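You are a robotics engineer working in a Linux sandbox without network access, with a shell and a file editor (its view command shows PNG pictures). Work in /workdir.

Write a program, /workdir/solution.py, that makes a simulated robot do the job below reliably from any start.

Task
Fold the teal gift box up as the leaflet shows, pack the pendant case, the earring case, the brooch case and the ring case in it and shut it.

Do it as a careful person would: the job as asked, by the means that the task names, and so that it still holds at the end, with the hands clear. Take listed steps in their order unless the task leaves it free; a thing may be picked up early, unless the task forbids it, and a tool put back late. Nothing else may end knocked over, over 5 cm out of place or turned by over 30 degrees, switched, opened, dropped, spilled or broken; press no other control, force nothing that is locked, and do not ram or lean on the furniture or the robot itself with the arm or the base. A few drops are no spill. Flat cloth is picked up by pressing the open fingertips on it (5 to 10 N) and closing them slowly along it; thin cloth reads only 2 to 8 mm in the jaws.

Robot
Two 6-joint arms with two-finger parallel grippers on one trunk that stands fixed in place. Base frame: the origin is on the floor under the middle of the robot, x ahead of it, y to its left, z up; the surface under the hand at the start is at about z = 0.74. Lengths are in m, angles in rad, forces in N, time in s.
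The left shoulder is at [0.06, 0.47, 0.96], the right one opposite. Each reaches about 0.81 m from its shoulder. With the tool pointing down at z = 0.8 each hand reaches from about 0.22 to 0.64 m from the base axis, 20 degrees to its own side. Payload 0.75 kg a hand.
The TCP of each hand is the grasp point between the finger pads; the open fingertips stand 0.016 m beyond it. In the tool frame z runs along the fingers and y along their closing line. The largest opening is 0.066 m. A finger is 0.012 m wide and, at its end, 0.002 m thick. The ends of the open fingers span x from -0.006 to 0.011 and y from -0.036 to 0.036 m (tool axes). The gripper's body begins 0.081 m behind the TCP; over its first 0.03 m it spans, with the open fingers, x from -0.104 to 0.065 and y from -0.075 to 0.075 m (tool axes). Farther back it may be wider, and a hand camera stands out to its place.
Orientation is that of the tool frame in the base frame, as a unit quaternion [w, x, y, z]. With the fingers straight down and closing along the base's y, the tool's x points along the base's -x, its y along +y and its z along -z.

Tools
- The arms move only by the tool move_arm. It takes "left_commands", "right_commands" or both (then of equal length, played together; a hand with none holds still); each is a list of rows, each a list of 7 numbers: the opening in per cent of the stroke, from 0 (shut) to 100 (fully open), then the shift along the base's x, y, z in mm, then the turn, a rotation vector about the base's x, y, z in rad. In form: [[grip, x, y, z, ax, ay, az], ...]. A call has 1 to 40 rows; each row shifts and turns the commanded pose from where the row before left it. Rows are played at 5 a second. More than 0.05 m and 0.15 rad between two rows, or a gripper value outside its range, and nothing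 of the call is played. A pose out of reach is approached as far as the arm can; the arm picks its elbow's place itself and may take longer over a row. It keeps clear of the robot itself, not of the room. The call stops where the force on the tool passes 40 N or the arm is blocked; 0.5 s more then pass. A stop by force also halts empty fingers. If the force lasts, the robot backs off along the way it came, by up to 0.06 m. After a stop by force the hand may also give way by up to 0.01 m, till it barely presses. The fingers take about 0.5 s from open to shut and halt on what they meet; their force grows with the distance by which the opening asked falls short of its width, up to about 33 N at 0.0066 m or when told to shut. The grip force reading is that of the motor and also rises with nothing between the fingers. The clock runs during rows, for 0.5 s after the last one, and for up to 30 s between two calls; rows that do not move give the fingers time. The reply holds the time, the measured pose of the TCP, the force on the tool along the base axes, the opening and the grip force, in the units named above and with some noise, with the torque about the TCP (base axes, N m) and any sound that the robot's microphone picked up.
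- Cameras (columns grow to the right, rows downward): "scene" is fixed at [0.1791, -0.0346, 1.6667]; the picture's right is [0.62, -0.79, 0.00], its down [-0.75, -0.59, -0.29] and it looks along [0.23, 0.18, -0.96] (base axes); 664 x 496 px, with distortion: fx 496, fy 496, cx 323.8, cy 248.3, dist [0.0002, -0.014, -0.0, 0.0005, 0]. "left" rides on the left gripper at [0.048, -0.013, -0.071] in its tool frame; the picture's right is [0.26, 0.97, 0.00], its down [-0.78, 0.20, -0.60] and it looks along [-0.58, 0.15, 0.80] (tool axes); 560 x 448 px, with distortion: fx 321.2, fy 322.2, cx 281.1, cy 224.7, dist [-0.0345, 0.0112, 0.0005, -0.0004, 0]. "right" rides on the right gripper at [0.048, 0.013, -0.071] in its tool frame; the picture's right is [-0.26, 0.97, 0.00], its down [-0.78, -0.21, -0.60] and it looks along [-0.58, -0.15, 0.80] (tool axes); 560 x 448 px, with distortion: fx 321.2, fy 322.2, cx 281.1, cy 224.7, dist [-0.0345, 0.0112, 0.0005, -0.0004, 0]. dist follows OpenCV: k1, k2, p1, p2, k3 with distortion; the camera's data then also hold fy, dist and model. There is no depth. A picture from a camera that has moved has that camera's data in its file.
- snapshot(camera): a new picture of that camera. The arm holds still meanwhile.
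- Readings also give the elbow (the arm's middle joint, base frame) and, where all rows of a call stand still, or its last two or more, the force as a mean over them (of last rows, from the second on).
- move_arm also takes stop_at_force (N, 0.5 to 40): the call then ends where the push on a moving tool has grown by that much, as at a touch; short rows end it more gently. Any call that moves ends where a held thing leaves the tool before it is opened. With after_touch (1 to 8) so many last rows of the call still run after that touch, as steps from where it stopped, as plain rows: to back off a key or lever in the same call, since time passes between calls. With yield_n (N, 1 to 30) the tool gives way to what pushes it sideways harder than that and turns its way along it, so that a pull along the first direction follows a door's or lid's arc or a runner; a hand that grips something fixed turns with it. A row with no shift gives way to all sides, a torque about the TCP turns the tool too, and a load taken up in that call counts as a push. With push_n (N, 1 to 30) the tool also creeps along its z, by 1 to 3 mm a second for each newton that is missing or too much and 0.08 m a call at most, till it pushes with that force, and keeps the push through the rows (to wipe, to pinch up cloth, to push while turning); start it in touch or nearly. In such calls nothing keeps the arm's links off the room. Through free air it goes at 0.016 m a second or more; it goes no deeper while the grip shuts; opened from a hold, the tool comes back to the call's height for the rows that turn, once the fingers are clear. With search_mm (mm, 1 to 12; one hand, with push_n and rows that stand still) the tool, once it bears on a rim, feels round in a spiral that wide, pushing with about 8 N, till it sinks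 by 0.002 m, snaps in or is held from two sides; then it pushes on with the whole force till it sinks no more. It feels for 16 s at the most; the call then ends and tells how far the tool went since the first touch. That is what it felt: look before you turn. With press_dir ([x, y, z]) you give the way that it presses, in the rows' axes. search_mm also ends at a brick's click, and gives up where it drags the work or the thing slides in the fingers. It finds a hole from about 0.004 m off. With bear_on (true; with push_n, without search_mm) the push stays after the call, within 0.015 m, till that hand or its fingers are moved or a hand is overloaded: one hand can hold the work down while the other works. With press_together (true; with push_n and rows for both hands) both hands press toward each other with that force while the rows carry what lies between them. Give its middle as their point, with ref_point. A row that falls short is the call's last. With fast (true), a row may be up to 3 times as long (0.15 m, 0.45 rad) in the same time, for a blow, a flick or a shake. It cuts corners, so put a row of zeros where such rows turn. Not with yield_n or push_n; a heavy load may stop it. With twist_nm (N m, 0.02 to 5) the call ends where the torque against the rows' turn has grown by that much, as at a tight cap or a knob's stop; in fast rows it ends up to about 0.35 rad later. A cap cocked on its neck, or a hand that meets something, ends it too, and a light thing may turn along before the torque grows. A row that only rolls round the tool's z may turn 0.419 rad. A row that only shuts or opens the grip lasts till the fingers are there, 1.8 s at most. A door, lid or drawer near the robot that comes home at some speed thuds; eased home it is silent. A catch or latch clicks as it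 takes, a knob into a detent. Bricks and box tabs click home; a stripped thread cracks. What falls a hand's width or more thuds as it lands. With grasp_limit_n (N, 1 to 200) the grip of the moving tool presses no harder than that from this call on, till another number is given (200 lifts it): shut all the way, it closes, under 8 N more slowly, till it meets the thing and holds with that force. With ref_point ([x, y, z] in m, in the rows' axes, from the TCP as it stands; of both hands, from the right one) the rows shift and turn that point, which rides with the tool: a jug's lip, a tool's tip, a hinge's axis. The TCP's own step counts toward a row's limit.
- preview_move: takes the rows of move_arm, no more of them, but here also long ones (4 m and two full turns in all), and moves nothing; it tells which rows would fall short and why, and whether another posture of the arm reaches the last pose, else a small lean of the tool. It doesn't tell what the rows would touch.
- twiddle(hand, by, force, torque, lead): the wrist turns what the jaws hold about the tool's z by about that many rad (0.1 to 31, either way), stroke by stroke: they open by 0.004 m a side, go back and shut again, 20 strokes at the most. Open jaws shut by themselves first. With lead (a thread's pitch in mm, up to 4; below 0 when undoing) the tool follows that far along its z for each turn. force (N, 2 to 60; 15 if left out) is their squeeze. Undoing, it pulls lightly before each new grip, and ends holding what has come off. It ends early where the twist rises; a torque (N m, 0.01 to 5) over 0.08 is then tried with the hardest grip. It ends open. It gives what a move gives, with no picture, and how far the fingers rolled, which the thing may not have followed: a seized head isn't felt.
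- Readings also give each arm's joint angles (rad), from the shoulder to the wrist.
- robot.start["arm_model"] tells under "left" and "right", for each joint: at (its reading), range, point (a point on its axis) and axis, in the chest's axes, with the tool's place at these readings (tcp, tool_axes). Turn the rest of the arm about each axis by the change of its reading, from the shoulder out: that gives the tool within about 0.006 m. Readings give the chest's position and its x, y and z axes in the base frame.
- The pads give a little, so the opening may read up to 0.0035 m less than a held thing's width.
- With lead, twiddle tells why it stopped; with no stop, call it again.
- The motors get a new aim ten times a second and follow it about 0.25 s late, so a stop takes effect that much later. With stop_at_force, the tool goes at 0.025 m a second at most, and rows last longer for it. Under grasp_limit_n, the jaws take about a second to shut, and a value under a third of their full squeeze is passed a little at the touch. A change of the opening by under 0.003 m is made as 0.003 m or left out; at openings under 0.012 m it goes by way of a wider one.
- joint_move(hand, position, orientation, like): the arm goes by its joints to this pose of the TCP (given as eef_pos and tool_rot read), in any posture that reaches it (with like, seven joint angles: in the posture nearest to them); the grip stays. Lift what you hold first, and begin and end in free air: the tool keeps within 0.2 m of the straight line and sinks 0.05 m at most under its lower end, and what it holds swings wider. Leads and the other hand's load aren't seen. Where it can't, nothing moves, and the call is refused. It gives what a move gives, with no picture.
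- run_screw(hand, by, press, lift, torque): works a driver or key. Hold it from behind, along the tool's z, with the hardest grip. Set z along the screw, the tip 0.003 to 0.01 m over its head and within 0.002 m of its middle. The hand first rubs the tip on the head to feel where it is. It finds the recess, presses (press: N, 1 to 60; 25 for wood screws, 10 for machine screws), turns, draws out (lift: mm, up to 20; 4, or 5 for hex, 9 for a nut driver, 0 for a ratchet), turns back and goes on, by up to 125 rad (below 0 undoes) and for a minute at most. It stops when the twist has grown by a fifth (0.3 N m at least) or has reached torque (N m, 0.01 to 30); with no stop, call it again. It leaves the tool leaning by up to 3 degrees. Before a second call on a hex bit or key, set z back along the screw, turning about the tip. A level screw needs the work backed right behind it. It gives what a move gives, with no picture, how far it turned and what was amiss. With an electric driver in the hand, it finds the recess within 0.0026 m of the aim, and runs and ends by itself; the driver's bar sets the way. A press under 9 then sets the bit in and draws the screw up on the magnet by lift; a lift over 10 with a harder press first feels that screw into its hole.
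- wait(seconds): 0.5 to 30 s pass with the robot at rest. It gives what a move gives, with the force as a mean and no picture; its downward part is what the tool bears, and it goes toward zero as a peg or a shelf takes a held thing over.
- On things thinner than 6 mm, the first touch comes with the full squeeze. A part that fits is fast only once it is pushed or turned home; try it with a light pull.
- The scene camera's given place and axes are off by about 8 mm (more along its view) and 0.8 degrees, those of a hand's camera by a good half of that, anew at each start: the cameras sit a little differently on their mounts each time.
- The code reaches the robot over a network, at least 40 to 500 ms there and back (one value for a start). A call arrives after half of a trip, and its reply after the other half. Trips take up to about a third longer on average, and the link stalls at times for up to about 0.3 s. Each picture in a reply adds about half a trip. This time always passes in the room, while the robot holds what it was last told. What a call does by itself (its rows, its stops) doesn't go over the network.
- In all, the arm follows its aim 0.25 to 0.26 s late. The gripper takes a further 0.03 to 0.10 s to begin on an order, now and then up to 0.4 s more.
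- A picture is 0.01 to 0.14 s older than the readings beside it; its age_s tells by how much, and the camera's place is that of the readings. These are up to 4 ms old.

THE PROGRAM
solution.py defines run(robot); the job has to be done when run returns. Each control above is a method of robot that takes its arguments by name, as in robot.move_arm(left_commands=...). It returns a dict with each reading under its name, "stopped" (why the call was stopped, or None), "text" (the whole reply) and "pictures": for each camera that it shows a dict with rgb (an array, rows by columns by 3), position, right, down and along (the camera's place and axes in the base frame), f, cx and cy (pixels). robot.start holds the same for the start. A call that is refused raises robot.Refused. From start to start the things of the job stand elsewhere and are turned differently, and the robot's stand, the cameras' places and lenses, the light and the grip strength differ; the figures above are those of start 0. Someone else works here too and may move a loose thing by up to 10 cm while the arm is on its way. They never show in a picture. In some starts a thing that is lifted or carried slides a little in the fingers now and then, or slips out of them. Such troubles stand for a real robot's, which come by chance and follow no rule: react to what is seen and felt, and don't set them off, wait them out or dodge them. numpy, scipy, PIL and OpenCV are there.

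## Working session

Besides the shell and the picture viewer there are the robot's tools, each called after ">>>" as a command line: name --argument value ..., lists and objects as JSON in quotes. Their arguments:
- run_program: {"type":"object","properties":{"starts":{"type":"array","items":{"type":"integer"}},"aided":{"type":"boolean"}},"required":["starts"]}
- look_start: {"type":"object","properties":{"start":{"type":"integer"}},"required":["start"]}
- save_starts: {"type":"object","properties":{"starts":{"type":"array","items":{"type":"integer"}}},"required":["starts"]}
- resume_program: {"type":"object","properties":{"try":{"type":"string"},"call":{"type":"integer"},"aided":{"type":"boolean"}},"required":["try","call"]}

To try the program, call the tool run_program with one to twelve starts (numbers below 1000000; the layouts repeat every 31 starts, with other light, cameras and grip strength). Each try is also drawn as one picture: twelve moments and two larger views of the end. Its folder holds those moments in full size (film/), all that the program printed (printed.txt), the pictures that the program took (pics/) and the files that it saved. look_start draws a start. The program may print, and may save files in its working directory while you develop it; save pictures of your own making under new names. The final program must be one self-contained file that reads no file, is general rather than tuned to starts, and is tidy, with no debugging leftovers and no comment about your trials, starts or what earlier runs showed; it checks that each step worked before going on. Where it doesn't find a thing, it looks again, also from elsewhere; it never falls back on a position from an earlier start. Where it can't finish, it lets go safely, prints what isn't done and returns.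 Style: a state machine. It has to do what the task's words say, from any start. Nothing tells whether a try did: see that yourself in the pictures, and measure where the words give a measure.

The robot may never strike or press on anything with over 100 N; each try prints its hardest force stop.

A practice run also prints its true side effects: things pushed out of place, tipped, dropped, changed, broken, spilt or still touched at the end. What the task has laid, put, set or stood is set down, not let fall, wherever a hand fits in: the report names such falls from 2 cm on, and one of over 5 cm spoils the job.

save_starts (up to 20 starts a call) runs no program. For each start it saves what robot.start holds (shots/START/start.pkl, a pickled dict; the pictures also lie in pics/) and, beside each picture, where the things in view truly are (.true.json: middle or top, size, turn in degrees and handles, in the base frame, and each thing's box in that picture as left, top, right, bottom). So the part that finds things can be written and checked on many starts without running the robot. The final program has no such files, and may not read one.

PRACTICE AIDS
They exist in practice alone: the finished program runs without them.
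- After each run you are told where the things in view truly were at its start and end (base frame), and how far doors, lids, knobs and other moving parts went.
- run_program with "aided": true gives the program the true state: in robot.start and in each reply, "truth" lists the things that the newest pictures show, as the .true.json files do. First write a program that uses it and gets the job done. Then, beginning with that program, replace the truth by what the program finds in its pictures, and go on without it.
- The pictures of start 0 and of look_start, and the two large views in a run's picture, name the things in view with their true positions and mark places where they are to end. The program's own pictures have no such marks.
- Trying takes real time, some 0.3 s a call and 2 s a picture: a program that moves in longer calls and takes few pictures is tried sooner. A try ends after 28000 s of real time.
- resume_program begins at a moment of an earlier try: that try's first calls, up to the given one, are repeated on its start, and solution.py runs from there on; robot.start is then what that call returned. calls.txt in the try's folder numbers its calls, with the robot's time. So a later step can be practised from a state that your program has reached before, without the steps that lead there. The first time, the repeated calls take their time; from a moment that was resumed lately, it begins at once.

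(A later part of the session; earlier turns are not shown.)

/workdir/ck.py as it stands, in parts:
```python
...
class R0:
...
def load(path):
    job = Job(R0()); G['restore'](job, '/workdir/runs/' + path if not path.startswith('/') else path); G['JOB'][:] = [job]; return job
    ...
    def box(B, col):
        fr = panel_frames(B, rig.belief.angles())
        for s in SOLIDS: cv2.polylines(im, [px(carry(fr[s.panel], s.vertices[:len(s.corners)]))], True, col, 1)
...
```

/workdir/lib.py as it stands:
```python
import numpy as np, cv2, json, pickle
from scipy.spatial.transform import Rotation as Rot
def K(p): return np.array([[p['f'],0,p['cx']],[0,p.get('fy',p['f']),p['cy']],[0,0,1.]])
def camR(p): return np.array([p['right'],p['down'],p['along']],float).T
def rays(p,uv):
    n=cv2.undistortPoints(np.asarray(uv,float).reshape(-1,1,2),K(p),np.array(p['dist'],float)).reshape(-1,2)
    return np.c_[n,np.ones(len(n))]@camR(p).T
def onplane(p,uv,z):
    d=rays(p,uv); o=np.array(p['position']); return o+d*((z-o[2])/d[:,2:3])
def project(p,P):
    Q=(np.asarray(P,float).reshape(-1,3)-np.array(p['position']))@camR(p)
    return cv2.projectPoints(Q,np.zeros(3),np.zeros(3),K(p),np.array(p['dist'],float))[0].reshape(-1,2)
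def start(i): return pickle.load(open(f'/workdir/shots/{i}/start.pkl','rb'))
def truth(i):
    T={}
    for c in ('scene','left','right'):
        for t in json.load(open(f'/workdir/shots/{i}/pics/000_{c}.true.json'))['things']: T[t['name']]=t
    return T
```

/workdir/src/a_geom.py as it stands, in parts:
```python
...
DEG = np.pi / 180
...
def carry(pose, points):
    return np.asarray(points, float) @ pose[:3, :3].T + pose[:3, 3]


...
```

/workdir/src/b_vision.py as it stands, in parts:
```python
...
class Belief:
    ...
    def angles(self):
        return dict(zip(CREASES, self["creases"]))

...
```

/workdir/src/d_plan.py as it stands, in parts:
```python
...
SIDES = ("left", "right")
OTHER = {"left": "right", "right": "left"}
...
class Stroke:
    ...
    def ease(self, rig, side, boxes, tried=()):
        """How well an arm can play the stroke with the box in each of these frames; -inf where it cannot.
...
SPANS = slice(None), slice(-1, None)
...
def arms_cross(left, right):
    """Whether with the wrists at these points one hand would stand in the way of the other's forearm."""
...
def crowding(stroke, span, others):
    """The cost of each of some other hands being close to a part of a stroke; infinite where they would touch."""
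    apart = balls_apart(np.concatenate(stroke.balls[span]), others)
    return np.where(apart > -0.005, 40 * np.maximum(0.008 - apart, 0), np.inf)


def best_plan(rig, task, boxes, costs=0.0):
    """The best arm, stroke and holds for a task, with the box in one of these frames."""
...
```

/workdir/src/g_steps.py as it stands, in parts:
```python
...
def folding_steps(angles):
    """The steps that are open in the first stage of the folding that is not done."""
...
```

```bash
cd /workdir; cat > t88.py <<'E'
from ck import *
for f in sys.argv[1:]:
    job=load(f); rig=job.rig; ang=rig.belief.angles(); task=folding_steps(ang)[0](); box=rig.belief.box()[None]
    print(f,task.name,(rig.belief['place']*(1000,1000,1/DEG)).round(),'side',round(ang['left side']/DEG),round(ang['left front ear']/DEG),len(task.strokes),len(task.holds[0]),best_plan(rig,task,box).score)
    for side in SIDES:
        e=[s.ease(rig,side,box)[0] for s in task.strokes]; h=np.array([s.ease(rig,OTHER[side],box)[0] for s in task.holds[0]])
        balls=np.array([np.concatenate(x.balls) for x in task.holds[0]]); W=np.array([x.wrists[-1:] for x in task.holds[0]])
        for s,v in zip(task.strokes,e):
            if np.isfinite(v):
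                c=crowding(s,SPANS[0],balls); x=arms_cross(**{side:carry(box[0],s.wrists),OTHER[side]:carry(box[0],W)}).any(axis=1)
                print('  ',side,np.round(s.make.args[1:],2),'%.2f'%v,'holds reach',np.isfinite(h).sum(),'uncrowded',np.isfinite(h-c).sum(),'uncrossed',(np.isfinite(h-c)&~x).sum())
E
python3 t88.py 088_start81/ck_{240,252,264,275,286,310}.pkl; sed -n '153,196p' runs/088_start81/log.txt | grep -v "==\|PLAN" | cut -c1-170
```

```text
088_start81/ck_240.pkl fold the left front ear in [352. 260.  -1.] side 83 -7 6 836 -inf
   left [2.6 0.  1. ] 0.16 holds reach 10 uncrowded 0 uncrossed 0
088_start81/ck_252.pkl fold the left front ear in [426. 244. -20.] side 83 -7 6 834 -inf
   left [2.6 0.  1. ] 0.37 holds reach 3 uncrowded 0 uncrossed 0
   left [2.6 0.3 1. ] 0.12 holds reach 3 uncrowded 0 uncrossed 0
088_start81/ck_264.pkl fold the left front ear in [423. 260. -20.] side 83 -7 6 838 -inf
   left [2.6 0.  1. ] 0.35 holds reach 3 uncrowded 0 uncrossed 0
088_start81/ck_275.pkl fold the left front ear in [465. 247. -30.] side 83 -7 6 838 -inf
   left [2.6 0.  1. ] 0.40 holds reach 1 uncrowded 0 uncrossed 0
   left [2.6 0.3 1. ] 0.31 holds reach 1 uncrowded 0 uncrossed 0
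088_start81/ck_286.pkl fold the left front ear in [460. 278. -42.] side 83 -7 6 838 -inf
   left [2.6 0.  1. ] 0.33 holds reach 0 uncrowded 0 uncrossed 0
088_start81/ck_310.pkl fold the left front ear in [463. 274. -42.] side 83 -7 6 835 -inf
   left [2.6 0.  1. ] 0.33 holds reach 0 uncrowded 0 uncrossed 0
244  look l ok 52/53 B 351 258 y-0.5   | T 355 260 742 y-1 t0 LF -6 
246   f [-7] l [87 -1 22] miss [-1.8 -1.3  0.7] F [ 2 -1  2] w 35.8 | T 355 260 742 y-1 t0 LF -6
247   grip 15 l [87  0 20] miss [-2.  -0.5 -1.4] F [ 1 -1  6] w 2.2 | T 354 260 741 y-1 t0 LF -6
249   grip 200 l [157 -42  23] miss [-2.3  1.   0.7] F [-1  1  0] w 30.1 | T 429 247 741 y-20 t0 LF -6
252  look l ok 105/130 B 426 244 y-20.1   | T 429 247 741 y-20 t0 LF -6 
254  look s FAIL 15/41 B 426 244 y-20.1   | T 429 247 741 y-20 t0 LF -6 
256  look l ok 78/80 B 426 246 y-20.1   | T 429 247 741 y-20 t0 LF -6 
258   f [-7] l [-89   0  22] miss [-0.5 -0.4  1. ] F [1 0 2] w 34.9 | T 429 247 741 y-20 t0 LF -6
259   grip 15 l [-90   1  20] miss [-1.3  0.5 -1.2] F [-1  1  3] w 2.2 | T 424 249 742 y-20 t0 LF -6
261   grip 200 l [-94  13  23] miss [-0.3 -0.3  1.1] F [ 5 -2 -3] w 30.1 | T 426 261 742 y-20 t0 LF -6
264  look l ok 214/246 B 423 260 y-20.3   | T 426 261 742 y-20 t0 LF -6 
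266  look s FAIL 15/41 B 423 260 y-20.3   | T 426 261 742 y-20 t0 LF -6 
268  look l ok 78/80 B 423 259 y-20.3   | T 426 261 742 y-20 t0 LF -6 
269   f [-7] l [-89  -3  22] miss [-0.3 -2.9  0.4] F [0 0 1] w 34.9 | T 426 261 742 y-20 t0 LF -6
270   grip 15 l [-91  -1  19] miss [-1.7 -1.3 -2.3] F [2 0 5] w 2.2 | T 421 262 741 y-21 t0 LF -6
272   grip 200 l [-41  17  21] miss [-0.8 -0.6 -0.8] F [-4  0  1] w 30.1 | T 467 249 742 y-30 t0 LF -6
275  look l ok 192/224 B 465 247 y-30.2   | T 467 249 742 y-30 t0 LF -6 
277  look s FAIL 16/36 B 465 247 y-30.2   | T 467 249 742 y-30 t0 LF -6 
279  look l ok 80/81 B 465 247 y-30.2   | T 467 249 742 y-30 t0 LF -6 
280   f [-7] l [-91  -2  21] miss [-2.3 -2.4 -0.1] F [0 0 2] w 34.9 | T 467 249 742 y-30 t0 LF -6
281   grip 15 l [-93  -3  19] miss [-3.6 -2.9 -2.7] F [ 2 -1  6] w 1.9 | T 461 253 742 y-30 t0 LF -6
283   grip 200 l [-104   40   21] miss [-2.1 -1.3 -0.7] F [ 2 -1 -3] w 30.1 | T 462 280 742 y-42 t0 LF -6
286  look l ok 197/222 B 460 278 y-42.1   | T 462 280 742 y-42 t0 LF -6 
288  look s ok 30/38 B 512 233 y-107.2   | T 462 280 742 y-42 t0 LF -6 
290  look l FAIL 1/77 B 512 233 y-107.2   | T 462 280 742 y-42 t0 LF -6 
292  look l FAIL 2/78 B 512 233 y-107.2   | T 462 280 742 y-42 t0 LF -6 
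293  look s ok 30/38 B 512 232 y-107.0   | T 462 280 742 y-42 t0 LF -6 
295   f [-7] l [-87  -3  23] miss [ 2.1 -2.6  1.6] F [-1  0  2] w 34.9 | T 464 277 741 y-43 t0 LF -6
296   grip 15 l [-87  -4  20] miss [ 2.3 -3.6 -1. ] F [-1 -1  0] w 0.0 | T 464 277 741 y-43 t0 LF -6
296 TROUBLE the fingers missed the wall
299   grip 200 l [-87  -4  20] miss [-0.6 -0.2 -0.1] F [-1  2 -1] w 25.9 | T 464 277 741 y-43 t0 LF -6
```

```bash
cd /workdir; wc -l src/*.py; cat mk.sh; cat x0.py; cat src/d_plan.py
```

```text
   355 src/a_geom.py
   470 src/b_vision.py
   301 src/c_motion.py
   353 src/d_plan.py
   264 src/e_strokes.py
   265 src/f_acts.py
   514 src/g_steps.py
   164 src/h_job.py
  2686 total
#!/bin/bash
cd /workdir; cat src/[a-z]_*.py dev.py "$@" > solution.py; python3 -m py_compile solution.py
Job.SETBACKS=8; Job.TRIES=5


# ---------------------------------------------------------------- room for the hands and the box

class Hull:
    """A convex piece of the hand as half-spaces, with points along its edges."""

    def __init__(self, corners):
        hull = ConvexHull(corners)
        planes = np.unique(hull.equations.round(6), axis=0)
        self.normals, self.offsets = planes[:, :3], -planes[:, 3]
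        on = abs(corners @ self.normals.T - self.offsets) < 1e-5
        self.points = np.concatenate([
            np.linspace(corners[i], corners[j], int(np.linalg.norm(corners[i] - corners[j]) / (2 * MM)) + 2)
            for i, j in combinations(hull.vertices, 2) if (on[i] & on[j]).sum() >= 2])

    def distance(self, points):
        return (points @ self.normals.T - self.offsets).max(axis=-1)


FINGERS = {s: Hull(finger_hull(s, 0.0)) for s in (1, -1)}
PALM_HULLS = [Hull(part) for part in PALM]
# The hand as balls (x, y, z, radius); those of the fingers move apart with them.
PALM_BALLS = np.array([(0, y, -92, 40) for y in (-50, 0, 50)] + [(0, 0, z, 42) for z in (-140, -190)]
                      + [(-78, 0, -107, 40), (46, 0, -82, 32)]) * MM
FINGER_BALLS = np.array([(4, 2, 6, 11), (2, 7, -14, 18), (0, 14, -45, 27)]) * MM
BODY_X, BODY_Z = 0.182, 0.836              # the robot's own platform reaches this far and this high
BODY_MARGINS = np.repeat([6, 38, 6, 12], [16, 4, 12, 16]) * MM     # for each corner of a hand; its motor needs more
SIDES = ("left", "right")
OTHER = {"left": "right", "right": "left"}


def finger_points(finger, opening):
    return FINGERS[finger].points + finger * opening / 2 * EY


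def hand_balls(pose, opening):
    balls = np.concatenate([PALM_BALLS] + [(FINGER_BALLS + (0, opening / 2, 0, 0)) * (1, s, 1, 1) for s in (1, -1)])
    return np.c_[carry(pose, balls[:, :3]), balls[:, 3]]


def balls_apart(a, b):
    """The least gap between two sets of balls; b may be a stack of such sets."""
    gaps = cdist(a[:, :3], b.reshape(-1, 4)[:, :3]) - a[:, 3:] - b.reshape(-1, 4)[:, 3]
    return gaps.min(axis=0).reshape(b.shape[:-1]).min(axis=-1)


def hand_corners(pose, opening):
    return carry(pose, np.concatenate(PALM + [finger_hull(s, opening)[:8] for s in (1, -1)]))


def from_body(corners):
    """How much room a hand with these corners (or each of many) has to spare from the robot's platform."""
    distances = np.linalg.norm(np.maximum(corners[..., ::2] - (BODY_X, BODY_Z), 0), axis=-1)
    return (distances - np.resize(BODY_MARGINS, corners.shape[-2])).min(axis=-1)


def card_points(angles, panels=PANELS):
    """Points all over these panels, in the box frame."""
    frames = panel_frames(np.eye(4), angles)
    return np.concatenate([np.empty((0, 3))] + [carry(frames[s.panel], s.cloud) for s in SOLIDS if s.panel in panels])


def clearance(pose, opening, for_palm, for_fingers):
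    """The least gap from a hand's palm to one set of points on the card and from its fingers to another."""
    palm, fingers = (carry(inverse(pose), points) for points in (for_palm, for_fingers))
    palm, fingers = palm[palm[:, 2] < -0.05], fingers[(abs(fingers) < 0.08).all(axis=1)]
    gaps = [hull.distance(palm) for hull in PALM_HULLS]
    gaps += [hull.distance(fingers - s * opening / 2 * EY) for s, hull in FINGERS.items()]
    return np.concatenate(gaps).min(initial=0.02) - CARD / 2


class Room:
    """Which of the table is bare, and how high the things on the rest of it may be."""

    CELL, CORNER, SHAPE = 5 * MM, np.array([0.0, -0.7]), (190, 300)
    TALL, BESIDE, LOW = 0.13, 0.05, 0.022
    NEAR, FAR = 0.27, 0.6                      # things stand beyond the first of these, tall ones beyond the second
    TRAY = 0.072                               # how far the tray reaches from a case on it

    def __init__(self):
        self.cells = np.c_[np.indices(self.SHAPE).reshape(2, -1).T * self.CELL + self.CORNER,
                           np.full(np.prod(self.SHAPE), TABLE_Z)]
        self.bare = np.zeros(len(self.cells), bool)
        self.edge = 0.35                       # the table is known to come at least this near to the robot
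        self.cases = {}                        # where each case was last seen outside the box
        self.hints = defaultdict(list)         # where something like a case showed, but not well enough
        self.measure()

    def see(self, belief, picture):
        """Any picture can show that the table is bare; only the one from above, that something stands on it."""
        pose = belief.camera(picture)
        pixels, depth = picture.pixels(pose, self.cells)
        seen = (depth > 0.05) & picture.inside(pixels) & ~picture.at(belief.hidden(picture, pose, 6), pixels)
        seen &= ~picture.at(picture.is_teal, pixels)
        colour = np.log(picture.at(picture.rgb, pixels) + 4)
        tint = colour[:, ::2] - colour[:, 1:2]
        near_card = cKDTree(belief.card()).query(self.cells, distance_upper_bound=0.05)[0]
        wood = seen & (near_card > 0.015) & (near_card < 0.05) & (tint[:, 0] - tint[:, 1] > 0.3)
        if wood.sum() > 50:
            table = np.linalg.norm(tint - np.median(tint[wood], axis=0), axis=1) < 0.2
            self.bare |= seen & table
            if picture.camera == "scene":
                self.bare &= ~seen | table | (colour.max(axis=1) < np.median(colour[wood, 0]) - 0.6)
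            else:
                self.edge = self.cells[self.patches(seen & table, 8).ravel() > 0, 0].min(initial=self.edge)
        self.bare |= near_card < 9 * MM
        self.measure()

    def patches(self, marked, width):
        """A map of the marked cells, without what is narrower than 4 cells along x or so many along y."""
        return cv2.morphologyEx(marked.reshape(self.SHAPE).astype(np.uint8), cv2.MORPH_OPEN, np.ones((4, width)),
                                borderValue=0)

    def measure(self):
        taken = self.patches(~self.bare & (self.cells[:, 0] > max(self.NEAR, self.edge + 0.01)), 4)
        heights = np.where(self.cells[:, 0] > self.FAR, self.TALL, self.BESIDE)
        from_cases = cdist(self.cells[:, :2], np.reshape([*self.cases.values()], (-1, 3))[:, :2]).min(axis=1, initial=1)
        heights[from_cases < 0.11] = self.LOW
        self.heights = cv2.dilate(taken * heights.reshape(self.SHAPE), np.ones((5, 5), np.uint8))
        outside, inside = (cv2.distanceTransform(mask, cv2.DIST_L2, 5) for mask in (1 - taken, taken))
        self.distances = np.minimum((outside - inside) * self.CELL, from_cases.reshape(self.SHAPE) - self.TRAY)

    def at(self, grid, points):
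        index = np.round((points[..., :2] - self.CORNER) / self.CELL).astype(int)
        return grid[np.clip(index[..., 0], 0, self.SHAPE[0] - 1), np.clip(index[..., 1], 0, self.SHAPE[1] - 1)]

    def hand_fits(self, corners):
        """Whether a hand with these corners (or each of many) is clear of the things around and of the robot."""
        height = self.at(self.heights, corners)
        return ((corners[..., 2] > TABLE_Z + height + 0.01) | (height == 0)).all(axis=-1) & (from_body(corners) > 0)


# ---------------------------------------------------------------- choosing a stroke, an arm and a place
# Strokes are given in the box frame, so that they follow the box when it is seen to have moved.

class Stroke:
    """One way to do a step: make(angles) gives its keys for the creases as they are."""

    def __init__(self, make, angles, cost=0.0, sides=SIDES):
        self.make, self.cost, self.sides = make, cost, sides
        keys = make(angles)
        self.keys = [keys[i] for i in np.unique(np.linspace(0, len(keys) - 1, 7).round().astype(int))]
        self.poses = np.array([key.pose for key in self.keys])
        self.wrists = self.poses[:, :3, 3] - Chain.HAND * self.poses[:, :3, 2]
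        self.corners = np.concatenate([hand_corners(key.pose, key.opening) for key in self.keys])
        self.balls = np.array([hand_balls(key.pose, key.opening) for key in self.keys])
        tips = np.array([carry(key.pose, TIP) for key in self.keys])
        self.low_tips = tips[tips[:, 2] <= max(0.05, tips[:, 2].min())]

    def is_clear(self, touched):
        """Whether the hand keeps off the table and the card; the fingers may touch the named panels."""
        rest = [name for name in PANELS if name not in touched]
        return all(hand_corners(key.pose, 0.0)[:8 * len(PALM), 2].min() > 0.015
                   and clearance(key.pose, key.opening, card_points(key.angles), card_points(key.angles, rest)) > 2 * MM
                   for key in self.keys)

    def ease(self, rig, side, boxes, tried=()):
        """How well an arm can play the stroke with the box in each of these frames; -inf where it cannot.

        It counts against a posture if it is like one that was tried before. The fingers work only over the table.
        """
        chain = rig.hands[side].chain
        q = chain.joints(boxes[:, None] @ self.poses) - rig.belief[side][:6]
        room = chain.room(q).min(axis=1)
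        able = (side in self.sides) & (room > 0.08) & (abs(np.diff(q, axis=1)).max(axis=(1, 2), initial=0) < 1.5)
        inland = spread_over(boxes, self.low_tips)[..., 0].min(axis=1) - rig.room.edge
        able &= inland > 0.012
        alike = sum(abs(q[:, -1] - posture).max(axis=1) < 0.3 for hand, posture in tried if hand == side)
        cost = self.cost + 0.08 * alike + 5 * np.maximum(0.035 - inland, 0)
        ease = np.where(able, np.minimum(room, 0.4) - cost, -np.inf)
        corners = spread_over(boxes[able], self.corners)
        ease[able] -= np.where(rig.room.hand_fits(corners), 15 * np.maximum(0.016 - from_body(corners), 0), np.inf)
        return ease


def pressing(spot, lean, heading, spin, angles):
    """The key at which the shut fingers stand on a spot of the box frame."""
    rot = turn(heading * EZ) @ turn(lean * EY) @ turn(spin * EZ) @ DOWN
    tip = np.r_[finger_hull(1, 0)[:4], finger_hull(-1, 0)[:4]]
    low = tip[tip @ rot[2] < (tip @ rot[2]).min() + 0.3 * MM].mean(axis=0)
    return [Key(frame(rot, spot - rot @ low), 0.0, angles=angles)]


def lifted(pose, distance):
    """A pose on the way off a hold, which leads up and then back along the fingers."""
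    rise = min(distance, 0.018)
    return shifted(pose, rise * EZ - (distance - rise) * pose[:3, 2])


def laid_over(pose, edge):
    """The pose, shifted so that the shut fingers lie across an edge along x, their tips reaching beyond it."""
    pose = shifted(pose, (edge[1] + 6 * MM - carry(pose, finger_hull(1, 0)[:4] * (1, 0, 1))[:, 1].min()) * EY)
    points = carry(pose, np.r_[finger_points(1, 0), finger_points(-1, 0)])
    over = points[abs(points[:, 1] - edge[1]) < MM]
    return shifted(pose, (edge - over[over[:, 2].argmin()]) * (1, 0, 1))


def leaning(wall, spot, lean, heading, spin, angles):
    """The key at which the shut fingers, from outside, lie across a wall's top at a spot of its inner edge."""
    about = frame(np.c_[-PANELS[wall].axis, np.cross(PANELS[wall].axis, EZ), EZ])
    spot = carry(inverse(about), spot)
    return [key._replace(pose=about @ laid_over(key.pose, spot)) for key in pressing(spot, lean, heading, spin, angles)]


TILTS = [(0, 0), *product((22, 43), range(0, 360, 30))]
RIM = np.array([0, -58.4, 44])             # the inner edge of the latched front wall's top, in mm
RIM_TILTS = list(product((45, 55), range(-150, -29, 15)))


def holds_on(spots, stages, wall=None):
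    """Ways to press on one of these spots (in mm), flat or on a wall, that keep clear of the card in these stages."""
    spots = np.array(list(spots)) * MM
    make, tilts = (partial(leaning, wall), RIM_TILTS) if wall else (pressing, TILTS)
    points = np.concatenate([card_points(angles) for angles in stages])
    points = points[points[:, 2] > spots[0, 2] + 3 * MM]
    holds = [Stroke(partial(make, spot, lean * DEG, heading * DEG, spin * DEG), stages[0], lean / 300)
             for spot, (lean, heading), spin in product(spots, tilts, (0, 90, 180, 270))]
    return [hold for hold in holds if hold.corners[:8 * len(PALM), 2].min() > 0.015
            and clearance(hold.poses[0], 0.0, points, points) > 4 * MM]


# A task is one step of the job: the strokes that could do it, the procedure that plays one, and up to two lists of
# holds for the other hand: of the first it needs one all through the stroke, of the second one at its end.
SPANS = slice(None), slice(-1, None)
Task = namedtuple("Task", "name creases strokes holds perform")
Plan = namedtuple("Plan", "score task side stroke holds index", defaults=(None,) * 5)


def standing_walls(angles):
    walls = [name for name in ("left side", "right side") if 60 * DEG < angles[name] < 110 * DEG]
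    return walls + ["front"] if is_latched(angles) else walls


def is_latched(angles):
    return angles["front"] > 78 * DEG and angles["top"] + angles["inner"] > 140 * DEG


def footprint(angles):
    """Points round the box as it is seen from above, in the box frame."""
    cell, half = 3 * MM, 100
    mask = np.zeros((2 * half,) * 2, np.uint8)
    mask[tuple(np.round(card_points(angles)[:, 1::-1] / cell).astype(int).T + half)] = 1
    mask = cv2.morphologyEx(mask, cv2.MORPH_CLOSE, np.ones((7, 7), np.uint8))
    rim = max(cv2.findContours(mask, cv2.RETR_EXTERNAL, cv2.CHAIN_APPROX_NONE)[0], key=len)[::4, 0]
    return np.c_[(rim - half) * cell, np.zeros(len(rim))]


class Places:
    """The places to which the box can be slid without touching anything or tipping off the table, and the way to each."""

    STEP = np.array([0.015, 0.015, 10 * DEG])
    WEIGHT = np.array([(0, 0, 0), (0, 0.065, 0)])       # the centre of its weight lies between these, shut and open

    def __init__(self, rig, margin):
        now, may_turn = rig.belief["place"], standing_walls(rig.belief.angles())
        counts = [np.arange(np.ceil((low - at) / step), (high - at) / step)
                  for low, high, at, step in zip((0.27, -0.05), (0.56, 0.42), now, self.STEP)]
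        counts = [np.union1d(steps, [0]) for steps in counts] + [np.arange(-19, 20) if may_turn else [0]]
        cells = np.stack(np.meshgrid(*counts, indexing="ij"), axis=-1)
        self.places, here = now + cells * self.STEP, (cells == 0).all(axis=-1)
        boxes = placed(self.places.reshape(-1, 3))
        rim = spread_over(boxes, footprint(rig.belief.angles()))
        space = np.minimum(rig.room.at(rig.room.distances, rim), rim[..., 0] - BODY_X - 6 * MM)
        space = space.min(axis=1).reshape(here.shape)
        inland = spread_over(boxes, self.WEIGHT)[..., 0].min(axis=1).reshape(here.shape) - rig.room.edge
        space[inland < min(0.055, inland[here][0])] = -np.inf
        self.steps = np.where(here, 0.0, np.inf)
        for step in range(1, here.size):
            free = space >= min(margin, space[here][0] + 3 * MM * (step - 2))
            reached = binary_dilation(np.isfinite(self.steps), np.ones((3, 3, 3))) & free & np.isinf(self.steps)
            if not reached.any():
                break
            self.steps[reached] = step
        self.cells = np.argwhere(np.isfinite(self.steps))
        self.boxes = placed(self.places[tuple(self.cells.T)])
        self.costs = 0.03 * self.steps[tuple(self.cells.T)]

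    def way(self, index):
        cell, home, way = self.cells[index], np.argwhere(self.steps == 0)[0], []
        while self.steps[tuple(cell)] > 0:
            way.insert(0, self.places[tuple(cell)])
            nearer = self.cells[(abs(self.cells - cell).max(axis=1) == 1)
                                & (self.steps[tuple(self.cells.T)] < self.steps[tuple(cell)])]
            aim = cell + (home - cell) / self.steps[tuple(cell)]
            cell = min(nearer, key=lambda near: np.linalg.norm(near - aim))
        return way


def arms_cross(left, right):
    """Whether with the wrists at these points one hand would stand in the way of the other's forearm."""
    crossed = left[..., 1] < right[..., 1] - 0.06
    for side, own, other in (("left", left, right), ("right", right, left)):
        way, apart = unit((Chain(side).shoulder - own)[..., :2]), (other - own)[..., :2]
        along = (apart * way).sum(axis=-1)
        crossed |= (along > 0) & ((apart ** 2).sum(axis=-1) - along ** 2 < 0.085 ** 2)
    return crossed


def crowding(stroke, span, others):
    """The cost of each of some other hands being close to a part of a stroke; infinite where they would touch."""
    apart = balls_apart(np.concatenate(stroke.balls[span]), others)
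    return np.where(apart > -0.005, 40 * np.maximum(0.008 - apart, 0), np.inf)


def best_plan(rig, task, boxes, costs=0.0):
    """The best arm, stroke and holds for a task, with the box in one of these frames."""
    best, tried = Plan(-np.inf), rig.tried[task.name]
    if not (task.strokes and all(task.holds)):
        return best
    balls = [np.array([np.concatenate(hold.balls) for hold in holds]) for holds in task.holds]
    for late in range(1, len(balls)):          # the hand has to come down to this hold beside the other
        above = [hand_balls(shifted(lifted(hold.poses[0], 0.04), 0.02 * EZ), 0) for hold in task.holds[late]]
        balls[late] = np.concatenate([balls[late], above], axis=1)
    wrists = [np.array([hold.wrists[-1:] for hold in holds]) for holds in task.holds]
    crowded = [[crowding(stroke, span, group) for group, span in zip(balls, SPANS)] for stroke in task.strokes]
    for side in SIDES:
        ease = np.array([stroke.ease(rig, side, boxes, tried) for stroke in task.strokes]) - costs
        places = np.argsort(-ease.max(axis=0))[:1500]
        places = places[np.isfinite(ease.max(axis=0)[places])]
        holding = [np.array([hold.ease(rig, OTHER[side], boxes[places], tried) for hold in holds]) for holds in task.holds]
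        for stroke, own, rows in zip(task.strokes, ease[:, places], crowded):
            tables = [table - row[:, None] for row, table in zip(rows, holding)]
            hope = 0.6 * own + 0.4 * np.min([table.max(axis=0) for table in tables] or [own], axis=0)
            for j in np.argsort(-hope)[:200]:
                if hope[j] <= best.score:
                    break
                box, columns = boxes[places[j]], []
                for table, theirs, span in zip(tables, wrists, SPANS):
                    pair = {side: carry(box, stroke.wrists[span]), OTHER[side]: carry(box, theirs)}
                    columns.append(np.where(arms_cross(**pair).any(axis=1), -np.inf, table[:, j]))
                score = 0.6 * own[j] + 0.4 * min([column.max() for column in columns] or [own[j]])
                if score > best.score:
                    best = Plan(score, task, side, stroke,
                                [holds[column.argmax()] for holds, column in zip(task.holds, columns)], places[j])
    return best


def plan_any(rig, makers, content):
    """A plan for one of some tasks, and the way along which to slide the box first if no plan reaches this score."""
    tasks, best = [], Plan(-np.inf)
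    for make in makers:
        tasks.append(make())
        best = max(best, best_plan(rig, tasks[-1], rig.belief.box()[None]), key=lambda plan: plan.score)
        if best.score > content:
            return best, []
    for margin, enough in ((0.01, 0.0), (0.0, -np.inf), (-0.012, -np.inf), (-0.025, -np.inf)):
        places = Places(rig, margin)
        moved = max((best_plan(rig, task, places.boxes, places.costs) for task in tasks), key=lambda plan: plan.score)
        plan, way = (moved, places.way(moved.index)) if moved.score > best.score + 0.06 else (best, [])
        if plan.score > enough:
            return plan, way
    raise Trouble(f"no hand finds a way to {tasks[0].name}")
```

```bash
cd /workdir; cat src/h_job.py; cat src/f_acts.py
```

```text
# ---------------------------------------------------------------- the job

class Job:
    """The state machine. Each state is a method that returns the next one."""

    TRIES, SETBACKS = 7, 22                    # how often one step is tried, and how many troubles are borne in all

    def __init__(self, robot):
        self.rig = Rig(robot)
        self.plan, self.hauls, self.tries, self.troubles = None, 0, Counter(), []
        self.calibrated, self.tips_seen, self.done = False, set(), False

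    def run(self):
        state = self.find
        while state:
            try:
                state = state()
            except (Trouble, self.rig.robot.Refused) as trouble:
                self.troubles.append(str(trouble))
                if state == self.give_up:
                    break
                state = self.recover if len(self.troubles) < self.SETBACKS else self.give_up
        self.report()

    def find(self):
        """Find the flat blank, and learn from looking at it how the arms and the cameras truly stand."""
        rig, belief = self.rig, self.rig.belief
        pictures = [rig.picture(camera, None if self.troubles else rig.robot.start) for camera in (*SIDES, "scene")]
        for side, picture in zip(SIDES, pictures):
            self.see_tips(picture)
            rig.anchor(side)
        belief.guess("place", find_blank(belief, pictures), [0.02, 0.02, 0.06])
        if not any([belief.fit_box(picture) for picture in pictures]):
            raise Trouble("the blank is not to be seen")
        rig.room.see(belief, pictures[2])
        spot_cases(rig, pictures[2], CASES)
        pictures = []
        for side in SIDES[::-1]:
            for picture in survey(rig, side, 5):
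                self.see_tips(picture)
                if take_in(belief, picture) is not None:
                    pictures.append(picture)
        if len(self.tips_seen) < 2 or len(pictures) < 6:
            raise Trouble("the blank and the fingers do not show well enough")
        for picture in pictures:
            rig.room.see(belief, picture)
        spot_cases(rig, overlook(rig), CASES)
        self.calibrated = True
        for name in CASES:
            if name not in rig.room.cases:
                locate(rig, name)
        return self.choose

    def see_tips(self, picture):
        if picture.camera not in self.tips_seen and self.rig.belief.fit_tips(picture):
            self.tips_seen.add(picture.camera)

    def open_steps(self):
        """The makers of the tasks that may come next."""
        rig, angles = self.rig, self.rig.belief.angles()
        steps = folding_steps(angles)
        loose = [name for name in CASES if name not in rig.belief.packed]
        if is_down(angles) and not loose:
            return [] if rig.lid_pressed else [partial(seating, angles)]
        if steps:
            return steps
        if loose:
            locate(rig, loose[0])
            return self.open_steps() if loose[0] in rig.belief.packed else [partial(packing, rig, loose[0])]
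        return [partial(shutting, angles)]

    def choose(self):
        """Pick the next step and the way to do it; slide the box first if the arms cannot do it where it lies."""
        steps = self.open_steps()
        if not steps:
            return self.finish
        content = 0.05 if self.hauls == 0 else -1.0
        self.plan, way = plan_any(self.rig, steps, content)
        if way:
            overlook(self.rig)
            self.plan, way = plan_any(self.rig, steps, content)
        if not way:
            return self.perform
        self.hauls += 1
        if self.hauls > self.TRIES:
            raise Trouble("the box cannot be brought into reach")
        haul(self.rig, way)
        return self.choose

    def perform(self):
        rig, plan, task, self.hauls = self.rig, self.plan, self.plan.task, 0
        self.tries[task.name] += 1
        if self.tries[task.name] > self.TRIES:
            self.troubles.append(f"it did not work to {task.name}")
            return self.give_up
        for side, stroke in [(plan.side, plan.stroke)] + [(OTHER[plan.side], hold) for hold in plan.holds]:
            rig.tried[task.name].append((side, rig.solve(side, rig.belief.box() @ stroke.poses[-1])))
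        task.perform(rig, plan)
        return self.check

    def check(self):
        """See what the step has done to the creases; the next choice goes by that."""
        if self.plan.task.creases:
            self.rig.belief.disturb(2 * MM, 3 * DEG)
            self.examine()
        return self.choose

    def examine(self):
        belief, plan = self.rig.belief, self.plan
        examine(self.rig, [name for name in plan.task.creases if name not in belief.locked], plan.side)
        if is_latched(belief.angles()):
            belief.lock_front()

    def let_go(self):
        """Open the fingers and draw them off, the box being held down meanwhile if it was."""
        rig, holder = self.rig, self.rig.holder
        for side in SIDES:
            rig.anchor(side)
        if holder:
            rig.move(holder, Key(rig.aim(holder), 0.0, -HOLD * EZ))
        for side in sorted(SIDES, key=lambda side: side == holder):
            try:
                if side == holder:
                    unpress(rig, side)
                elif gap(rig.aim(side), parking(side))[0] > 0.02:
                    rig.grip(side, min(rig.hands[side].width + 0.026, STROKE), grasp_limit_n=200)
                    rig.back_off(side, 0.06)
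            except NoWay:
                rig.rise(side)
        park(rig, *SIDES)
        for side in SIDES:
            rig.anchor(side)

    def recover(self):
        """Get the hands clear and see afresh how things stand."""
        self.let_go()
        if not self.calibrated:
            return self.find
        self.rig.belief.disturb(8 * MM, 7 * DEG)
        overlook(self.rig)
        if self.plan:
            self.examine()
        return self.choose

    def finish(self):
        park(self.rig, *SIDES)
        self.done = True

    def give_up(self):
        self.let_go()

    def report(self):
        angles = self.rig.belief.angles()
        undone = ["folding the box"] * bool(folding_steps(angles))
        undone += [f"packing the {name}" for name in CASES if name not in self.rig.belief.packed]
        reason = "".join(f" ({trouble})" for trouble in self.troubles[-1:])
        print("The box is folded, packed and shut." if self.done
              else f"Not done: {', '.join(undone + ['seeing the lid shut'])}{reason}.")


def run(robot):
    Job(robot).run()


# ---------------------------------------------------------------- looking

SIGHT = {"left": unit([-0.72, 0.15, 0.68]), "right": unit([-0.72, -0.15, 0.68])}    # clear of the fingers, tool axes
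LENS = np.array([0.048, 0.0, -0.071])
SURE = 0.05                                # the lead from which a crease's angle counts as seen


def view_poses(rig, side, target, distances, leans=(0, 25, 45)):
    """(pose, joints) from which this hand's camera sees a point, with room all round the hand."""
    chain, card, found = rig.hands[side].chain, rig.belief.card(), []
    home = np.arctan2(*(chain.shoulder - target)[1::-1])
    for distance, lean, veer, spin in product(distances, leans, (0, -60, 60), range(0, 360, 60)):
        if lean or not veer:
            rot = (turn((home + veer * DEG) * EZ) @ turn(lean * DEG * EY) @ turn(spin * DEG * EZ) @ turn(40 * DEG * EY)
                   @ DOWN)
            pose = frame(rot, target - rot @ (LENS + distance * SIGHT[side]))
            q = chain.joints(pose)
            corners = hand_corners(pose, STROKE)
            if (chain.room(q) > 0.2 and corners[:, 2].min() > TABLE_Z + 0.06 and rig.room.hand_fits(corners - 0.02 * EX)
                    and clearance(pose, STROKE, card, card) > 0.015):
                found.append((pose, q))
    return found


def park(rig, *sides):
    rig.play({side: rig.route(side, parking(side)) for side in sides if gap(rig.aim(side), parking(side))[0] > 0.01})


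def make_way(rig, side, *poses):
    """Park the other hand if it is near any of these poses or the way there."""
    other, path = OTHER[side], [rig.aim(side), *poses]
    spots = [between(a, b, share) for a, b in zip(path, path[1:]) for share in (0.33, 0.67, 1)]
    swept = np.concatenate([hand_balls(shifted(spot, z * EZ), STROKE) for spot in spots for z in (0, 0.08)])
    if balls_apart(swept, hand_balls(rig.aim(other), STROKE)) < 0.08:
        park(rig, other)


def look_from(rig, side, poses):
    """Bring a hand to the first of these poses that it can get to. Returns its picture, or None."""
    for pose in poses:
        with suppress(NoWay):
            make_way(rig, side, pose)
            rig.travel(side, pose, STROKE, margin=0.03)
            return rig.picture(side)
    return None


def views_of(rig, target, sides=SIDES, leans=(0, 25, 45)):
    """Pictures of a point, each from another place: by the hands' cameras, and at last from above."""
    lenses = []
    for side in (*sides, *sides):
        views = [(pose, q) for pose, q in view_poses(rig, side, target, (0.2, 0.26), leans)
                 if all(np.linalg.norm(carry(pose, LENS) - lens) > 0.09 for lens in lenses)]
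        views.sort(key=lambda view: np.linalg.norm((view[1] - rig.hands[side].q) * (2, 2, 2, 1, 1, 0.6)))
        picture = look_from(rig, side, [pose for pose, _ in views[:4]])
        if picture:
            lenses.append(carry(rig.aim(side), LENS))
            yield picture
    park(rig, *SIDES)
    yield rig.picture("scene")


def fit_creases(belief, picture, creases, sure):
    """Fit the box with some creases read afresh. Returns which of them showed, or None if the picture disagrees."""
    for _ in range(2):
        start, readings = belief.state(), {}
        if creases:
            belief.fit_box(picture, borne_by(creases))
            readings = belief.scan(picture, creases)
        shown = [name for name, (_, lead, _) in readings.items() if lead > sure]
        anew = {name: angle for name, (angle, _, news) in readings.items() if name in shown or news > SURE}
        scanned = belief.box()
        belief.restore(start)
        for name, angle in with_top(anew).items():
            belief.guess(name, angle, (10 if name not in shown else 6 if name in ROLL[1:] else 3) * DEG)
        if not belief.fit_box(picture):
            break
        if not anew or gap(scanned, belief.box())[0] < 3 * MM:
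            counts = {name: belief.agreement(picture, borne_by([name])) for name in creases}
            if any(counts[name][0] < 0.45 * counts[name][1] for name in anew):
                break
            return [name for name, (good, count) in counts.items() if name in shown
                    or (good >= max(15, 0.8 * count) and belief.spread(name)[0] < 2 * DEG and name not in ROLL)]
        place = belief["place"]
        belief.restore(start)
        belief.guess("place", place, [3 * MM, 3 * MM, 0.02])
    return None


def take_in(belief, picture, creases=(), searches=((0.025, 15 * DEG), (0.125, 45 * DEG)), sure=SURE):
    """Bring the box's estimate up to date. Returns which of some creases showed, or None if the box did not."""
    before = belief.state()
    for reach in (None, *searches):
        if reach:
            belief.search([picture], reach)
        shown = fit_creases(belief, picture, creases, sure)
        if shown is not None:
            return shown
        belief.restore(before)
    return None


def examine(rig, creases, side="left"):
    """Look at the box until it is found and the first of these creases shows; each further view settles it more."""
    belief, found = rig.belief, False
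    target = carry(belief.box(), card_points(belief.angles(), creases[:1] or ["floor"]).mean(axis=0))
    for count, picture in enumerate(views_of(rig, target, (side, OTHER[side]), (25, 45)), 1):
        shown = take_in(belief, picture, creases, sure=SURE / count)
        found |= shown is not None
        if shown is not None and set(creases[:1]) <= set(shown):
            break
    if not found:
        raise Trouble("the box is not to be seen")


def confirm(rig, side):
    """Before touching the box: see from close by, or else from a little higher, that it lies where it was."""
    belief, before, here = rig.belief, rig.belief.box(), rig.aim(side)
    belief.disturb(1.5 * MM)
    if take_in(belief, rig.picture(side), searches=()) is None:
        with suppress(NoWay):
            rig.move(side, rig.within_reach(side, shifted(here, 0.08 * EZ)))
        if take_in(belief, rig.picture(side), searches=()) is None and take_in(belief, rig.picture("scene")) is None:
            raise Trouble("the box is not to be seen")
    distance, angle = gap(before, belief.box())
    if distance > 0.015 or angle > 6 * DEG:
        raise Trouble("the box has moved")
    rig.move(side, here)


def survey(rig, side, count):
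    """Pictures of the blank from postures as unlike as can be, which show the arm's own errors."""
    middle, views = rig.belief.box()[:3, 3], []
    toward = unit((rig.hands[side].chain.shoulder - middle) * (1, 1, 0))
    for aside in (0, 0.05, 0.1):
        if len(views) < 4 * count:
            views += view_poses(rig, side, middle + aside * toward, (0.22, 0.30))
    taken, chosen = [rig.hands[side].q], []
    for _ in range(min(count, len(views))):
        pose, q = max(views, key=lambda view: min(np.linalg.norm((view[1] - q) * (2, 2, 2, 1, 1.5, 0.6)) for q in taken))
        taken.append(q)
        chosen.append((pose, q))
    while chosen:
        pose, _ = chosen.pop(int(np.argmin([abs(q - rig.hands[side].q).max() for _, q in chosen])))
        yield from filter(None, [look_from(rig, side, [pose])])


def overlook(rig):
    """With the hands out of the way, see the box and what stands around it from above. Returns the picture."""
    park(rig, *SIDES)
    picture = rig.picture("scene")
    if take_in(rig.belief, picture) is not None:
        rig.room.see(rig.belief, picture)
    return picture


# ---------------------------------------------------------------- touching the box

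def on_box(rig, keys):
    box = rig.belief.box()
    return [Key(box @ key.pose, key.opening, box[:3, :3] @ key.push) for key in keys]


def shut_on(keys):
    return [key._replace(opening=0.0) for key in keys]


def pushing(keys, push):
    return [key._replace(push=push) for key in keys]


def follow(rig, side, keys, speed=0.05, **options):
    """Play keys that are given in the box frame."""
    stopped = rig.move(side, *on_box(rig, keys), speed=speed, **options)
    if stopped:
        raise Trouble(f"the {side} hand was stopped: {stopped}")


def follow_held(rig, side, keys, speed):
    """Play keys while the other hand, which bears on the box, pushes against them."""
    track, holder = rig.track(side, on_box(rig, keys), speed), rig.hands[OTHER[side]]
    stopped = rig.play({side: track,
                        holder.side: [(holder.goal, 0.0, (-0.6, -0.6, 0) * push + holder.push * EZ) for *_, push in track]})
    if stopped:
        raise Trouble(f"the {side} hand was stopped: {stopped}")


def reach_for(rig, side, stroke):
    """Bring a hand to the start of a stroke and look from there. Returns the keys for the box as it is seen."""
    rig.travel(side, rig.belief.box() @ stroke.keys[0].pose, stroke.keys[0].opening)
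    confirm(rig, side)
    return stroke.make(rig.belief.angles())


def press(rig, side, hold, force, look=True):
    """Bear down on the box: with the shut fingers, or, where the hold has them open, by a wall that they pinch."""
    key = hold.keys[0]

    def over(height):
        return rig.within_reach(side, lifted(rig.belief.box() @ key.pose, height))

    if look:
        make_way(rig, side, over(0))
        rig.travel(side, over(0.04), STROKE)
        confirm(rig, side)
    rig.travel(side, over(0.04), key.opening)
    rig.move(side, over(0.018 if key.opening else 0.007))
    if key.opening or key.pose[2, 3] > 0.04:   # the top of a wall is narrow
        rig.settle(side)
    rig.holder, rig.hold = side, key
    if key.opening:
        follow(rig, side, [key], 0.04)
        if rig.grip(side, 0.0, grasp_limit_n=18) < 0.3 * MM:
            raise Trouble("the fingers missed the wall")
    follow(rig, side, shut_on([key, key._replace(push=-force * EZ)]), 0.03)
    rig.bear(side, force)
    rig.belief.disturb(2 * MM)


def unpress(rig, side):
    if rig.holder and rig.hold.opening:
        rig.move(side, rig.aim(side))
        rig.grip(side, rig.hold.opening, grasp_limit_n=200)
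    rig.holder = None
    rig.move(side, rig.aim(side), *(rig.within_reach(side, lifted(rig.aim(side), h)) for h in (0.018, 0.05)))
    rig.belief.disturb(2 * MM)


def haul(rig, way):
    """Slide the box through these places: by a standing wall if it has one, else under the pressing fingers."""
    belief = rig.belief
    while way:
        angles, boxes = belief.angles(), placed([belief["place"], *way])
        walls = standing_walls(angles)
        grips = [grip for wall in walls
                 for grip in choices(partial(wall_keys, wall), angles, [wall, *ROLL], u=millimetres(0, -30, 30),
                                     pitch=degrees(0, -25, 25, -45, 45), flip=FLIPS)]
        options = []
        for grip, side in product(grips or holds_on(product([0], (0, -45, 45), [3]), [angles]), SIDES):
            ease, chain = grip.ease(rig, side, boxes), rig.hands[side].chain
            steady = np.r_[True, abs(np.diff(chain.joints(boxes @ grip.poses[-1]), axis=0)).max(axis=1) < 1]
            span = np.cumprod(np.isfinite(ease) & steady).sum()
            options.append((span, ease[:span].min(initial=1), side, grip))
        span, _, side, grip = max(options, key=lambda option: option[:2])
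        if span < 2:
            raise Trouble("no hand can slide the box")
        make_way(rig, side, *(boxes[:span] @ grip.poses[-1]))
        if grips:
            keys = reach_for(rig, side, grip)
            follow(rig, side, keys)
            if rig.grip(side, 0.0, grasp_limit_n=15) < 0.5 * MM:
                raise Trouble("the fingers missed the wall")
            rig.move(side, *[shifted(box @ keys[-1].pose, MM * EZ) for box in boxes[1:span]], speed=0.06)
            rig.grip(side, FORK, grasp_limit_n=200)
            rig.back_off(side, 0.04)
        else:
            press(rig, side, grip, 6.0)
            rig.move(side, *[Key(box @ grip.poses[0], 0.0, -6 * EZ) for box in boxes[1:span]], speed=0.05)
            unpress(rig, side)
        belief.guess("place", way[span - 2], [5 * MM, 5 * MM, 0.05])
        examine(rig, [], side)
        distance, angle = gap(belief.box(), boxes[span - 1])
        way = way[span - 1:] if distance < 0.025 and angle < 12 * DEG else []
```

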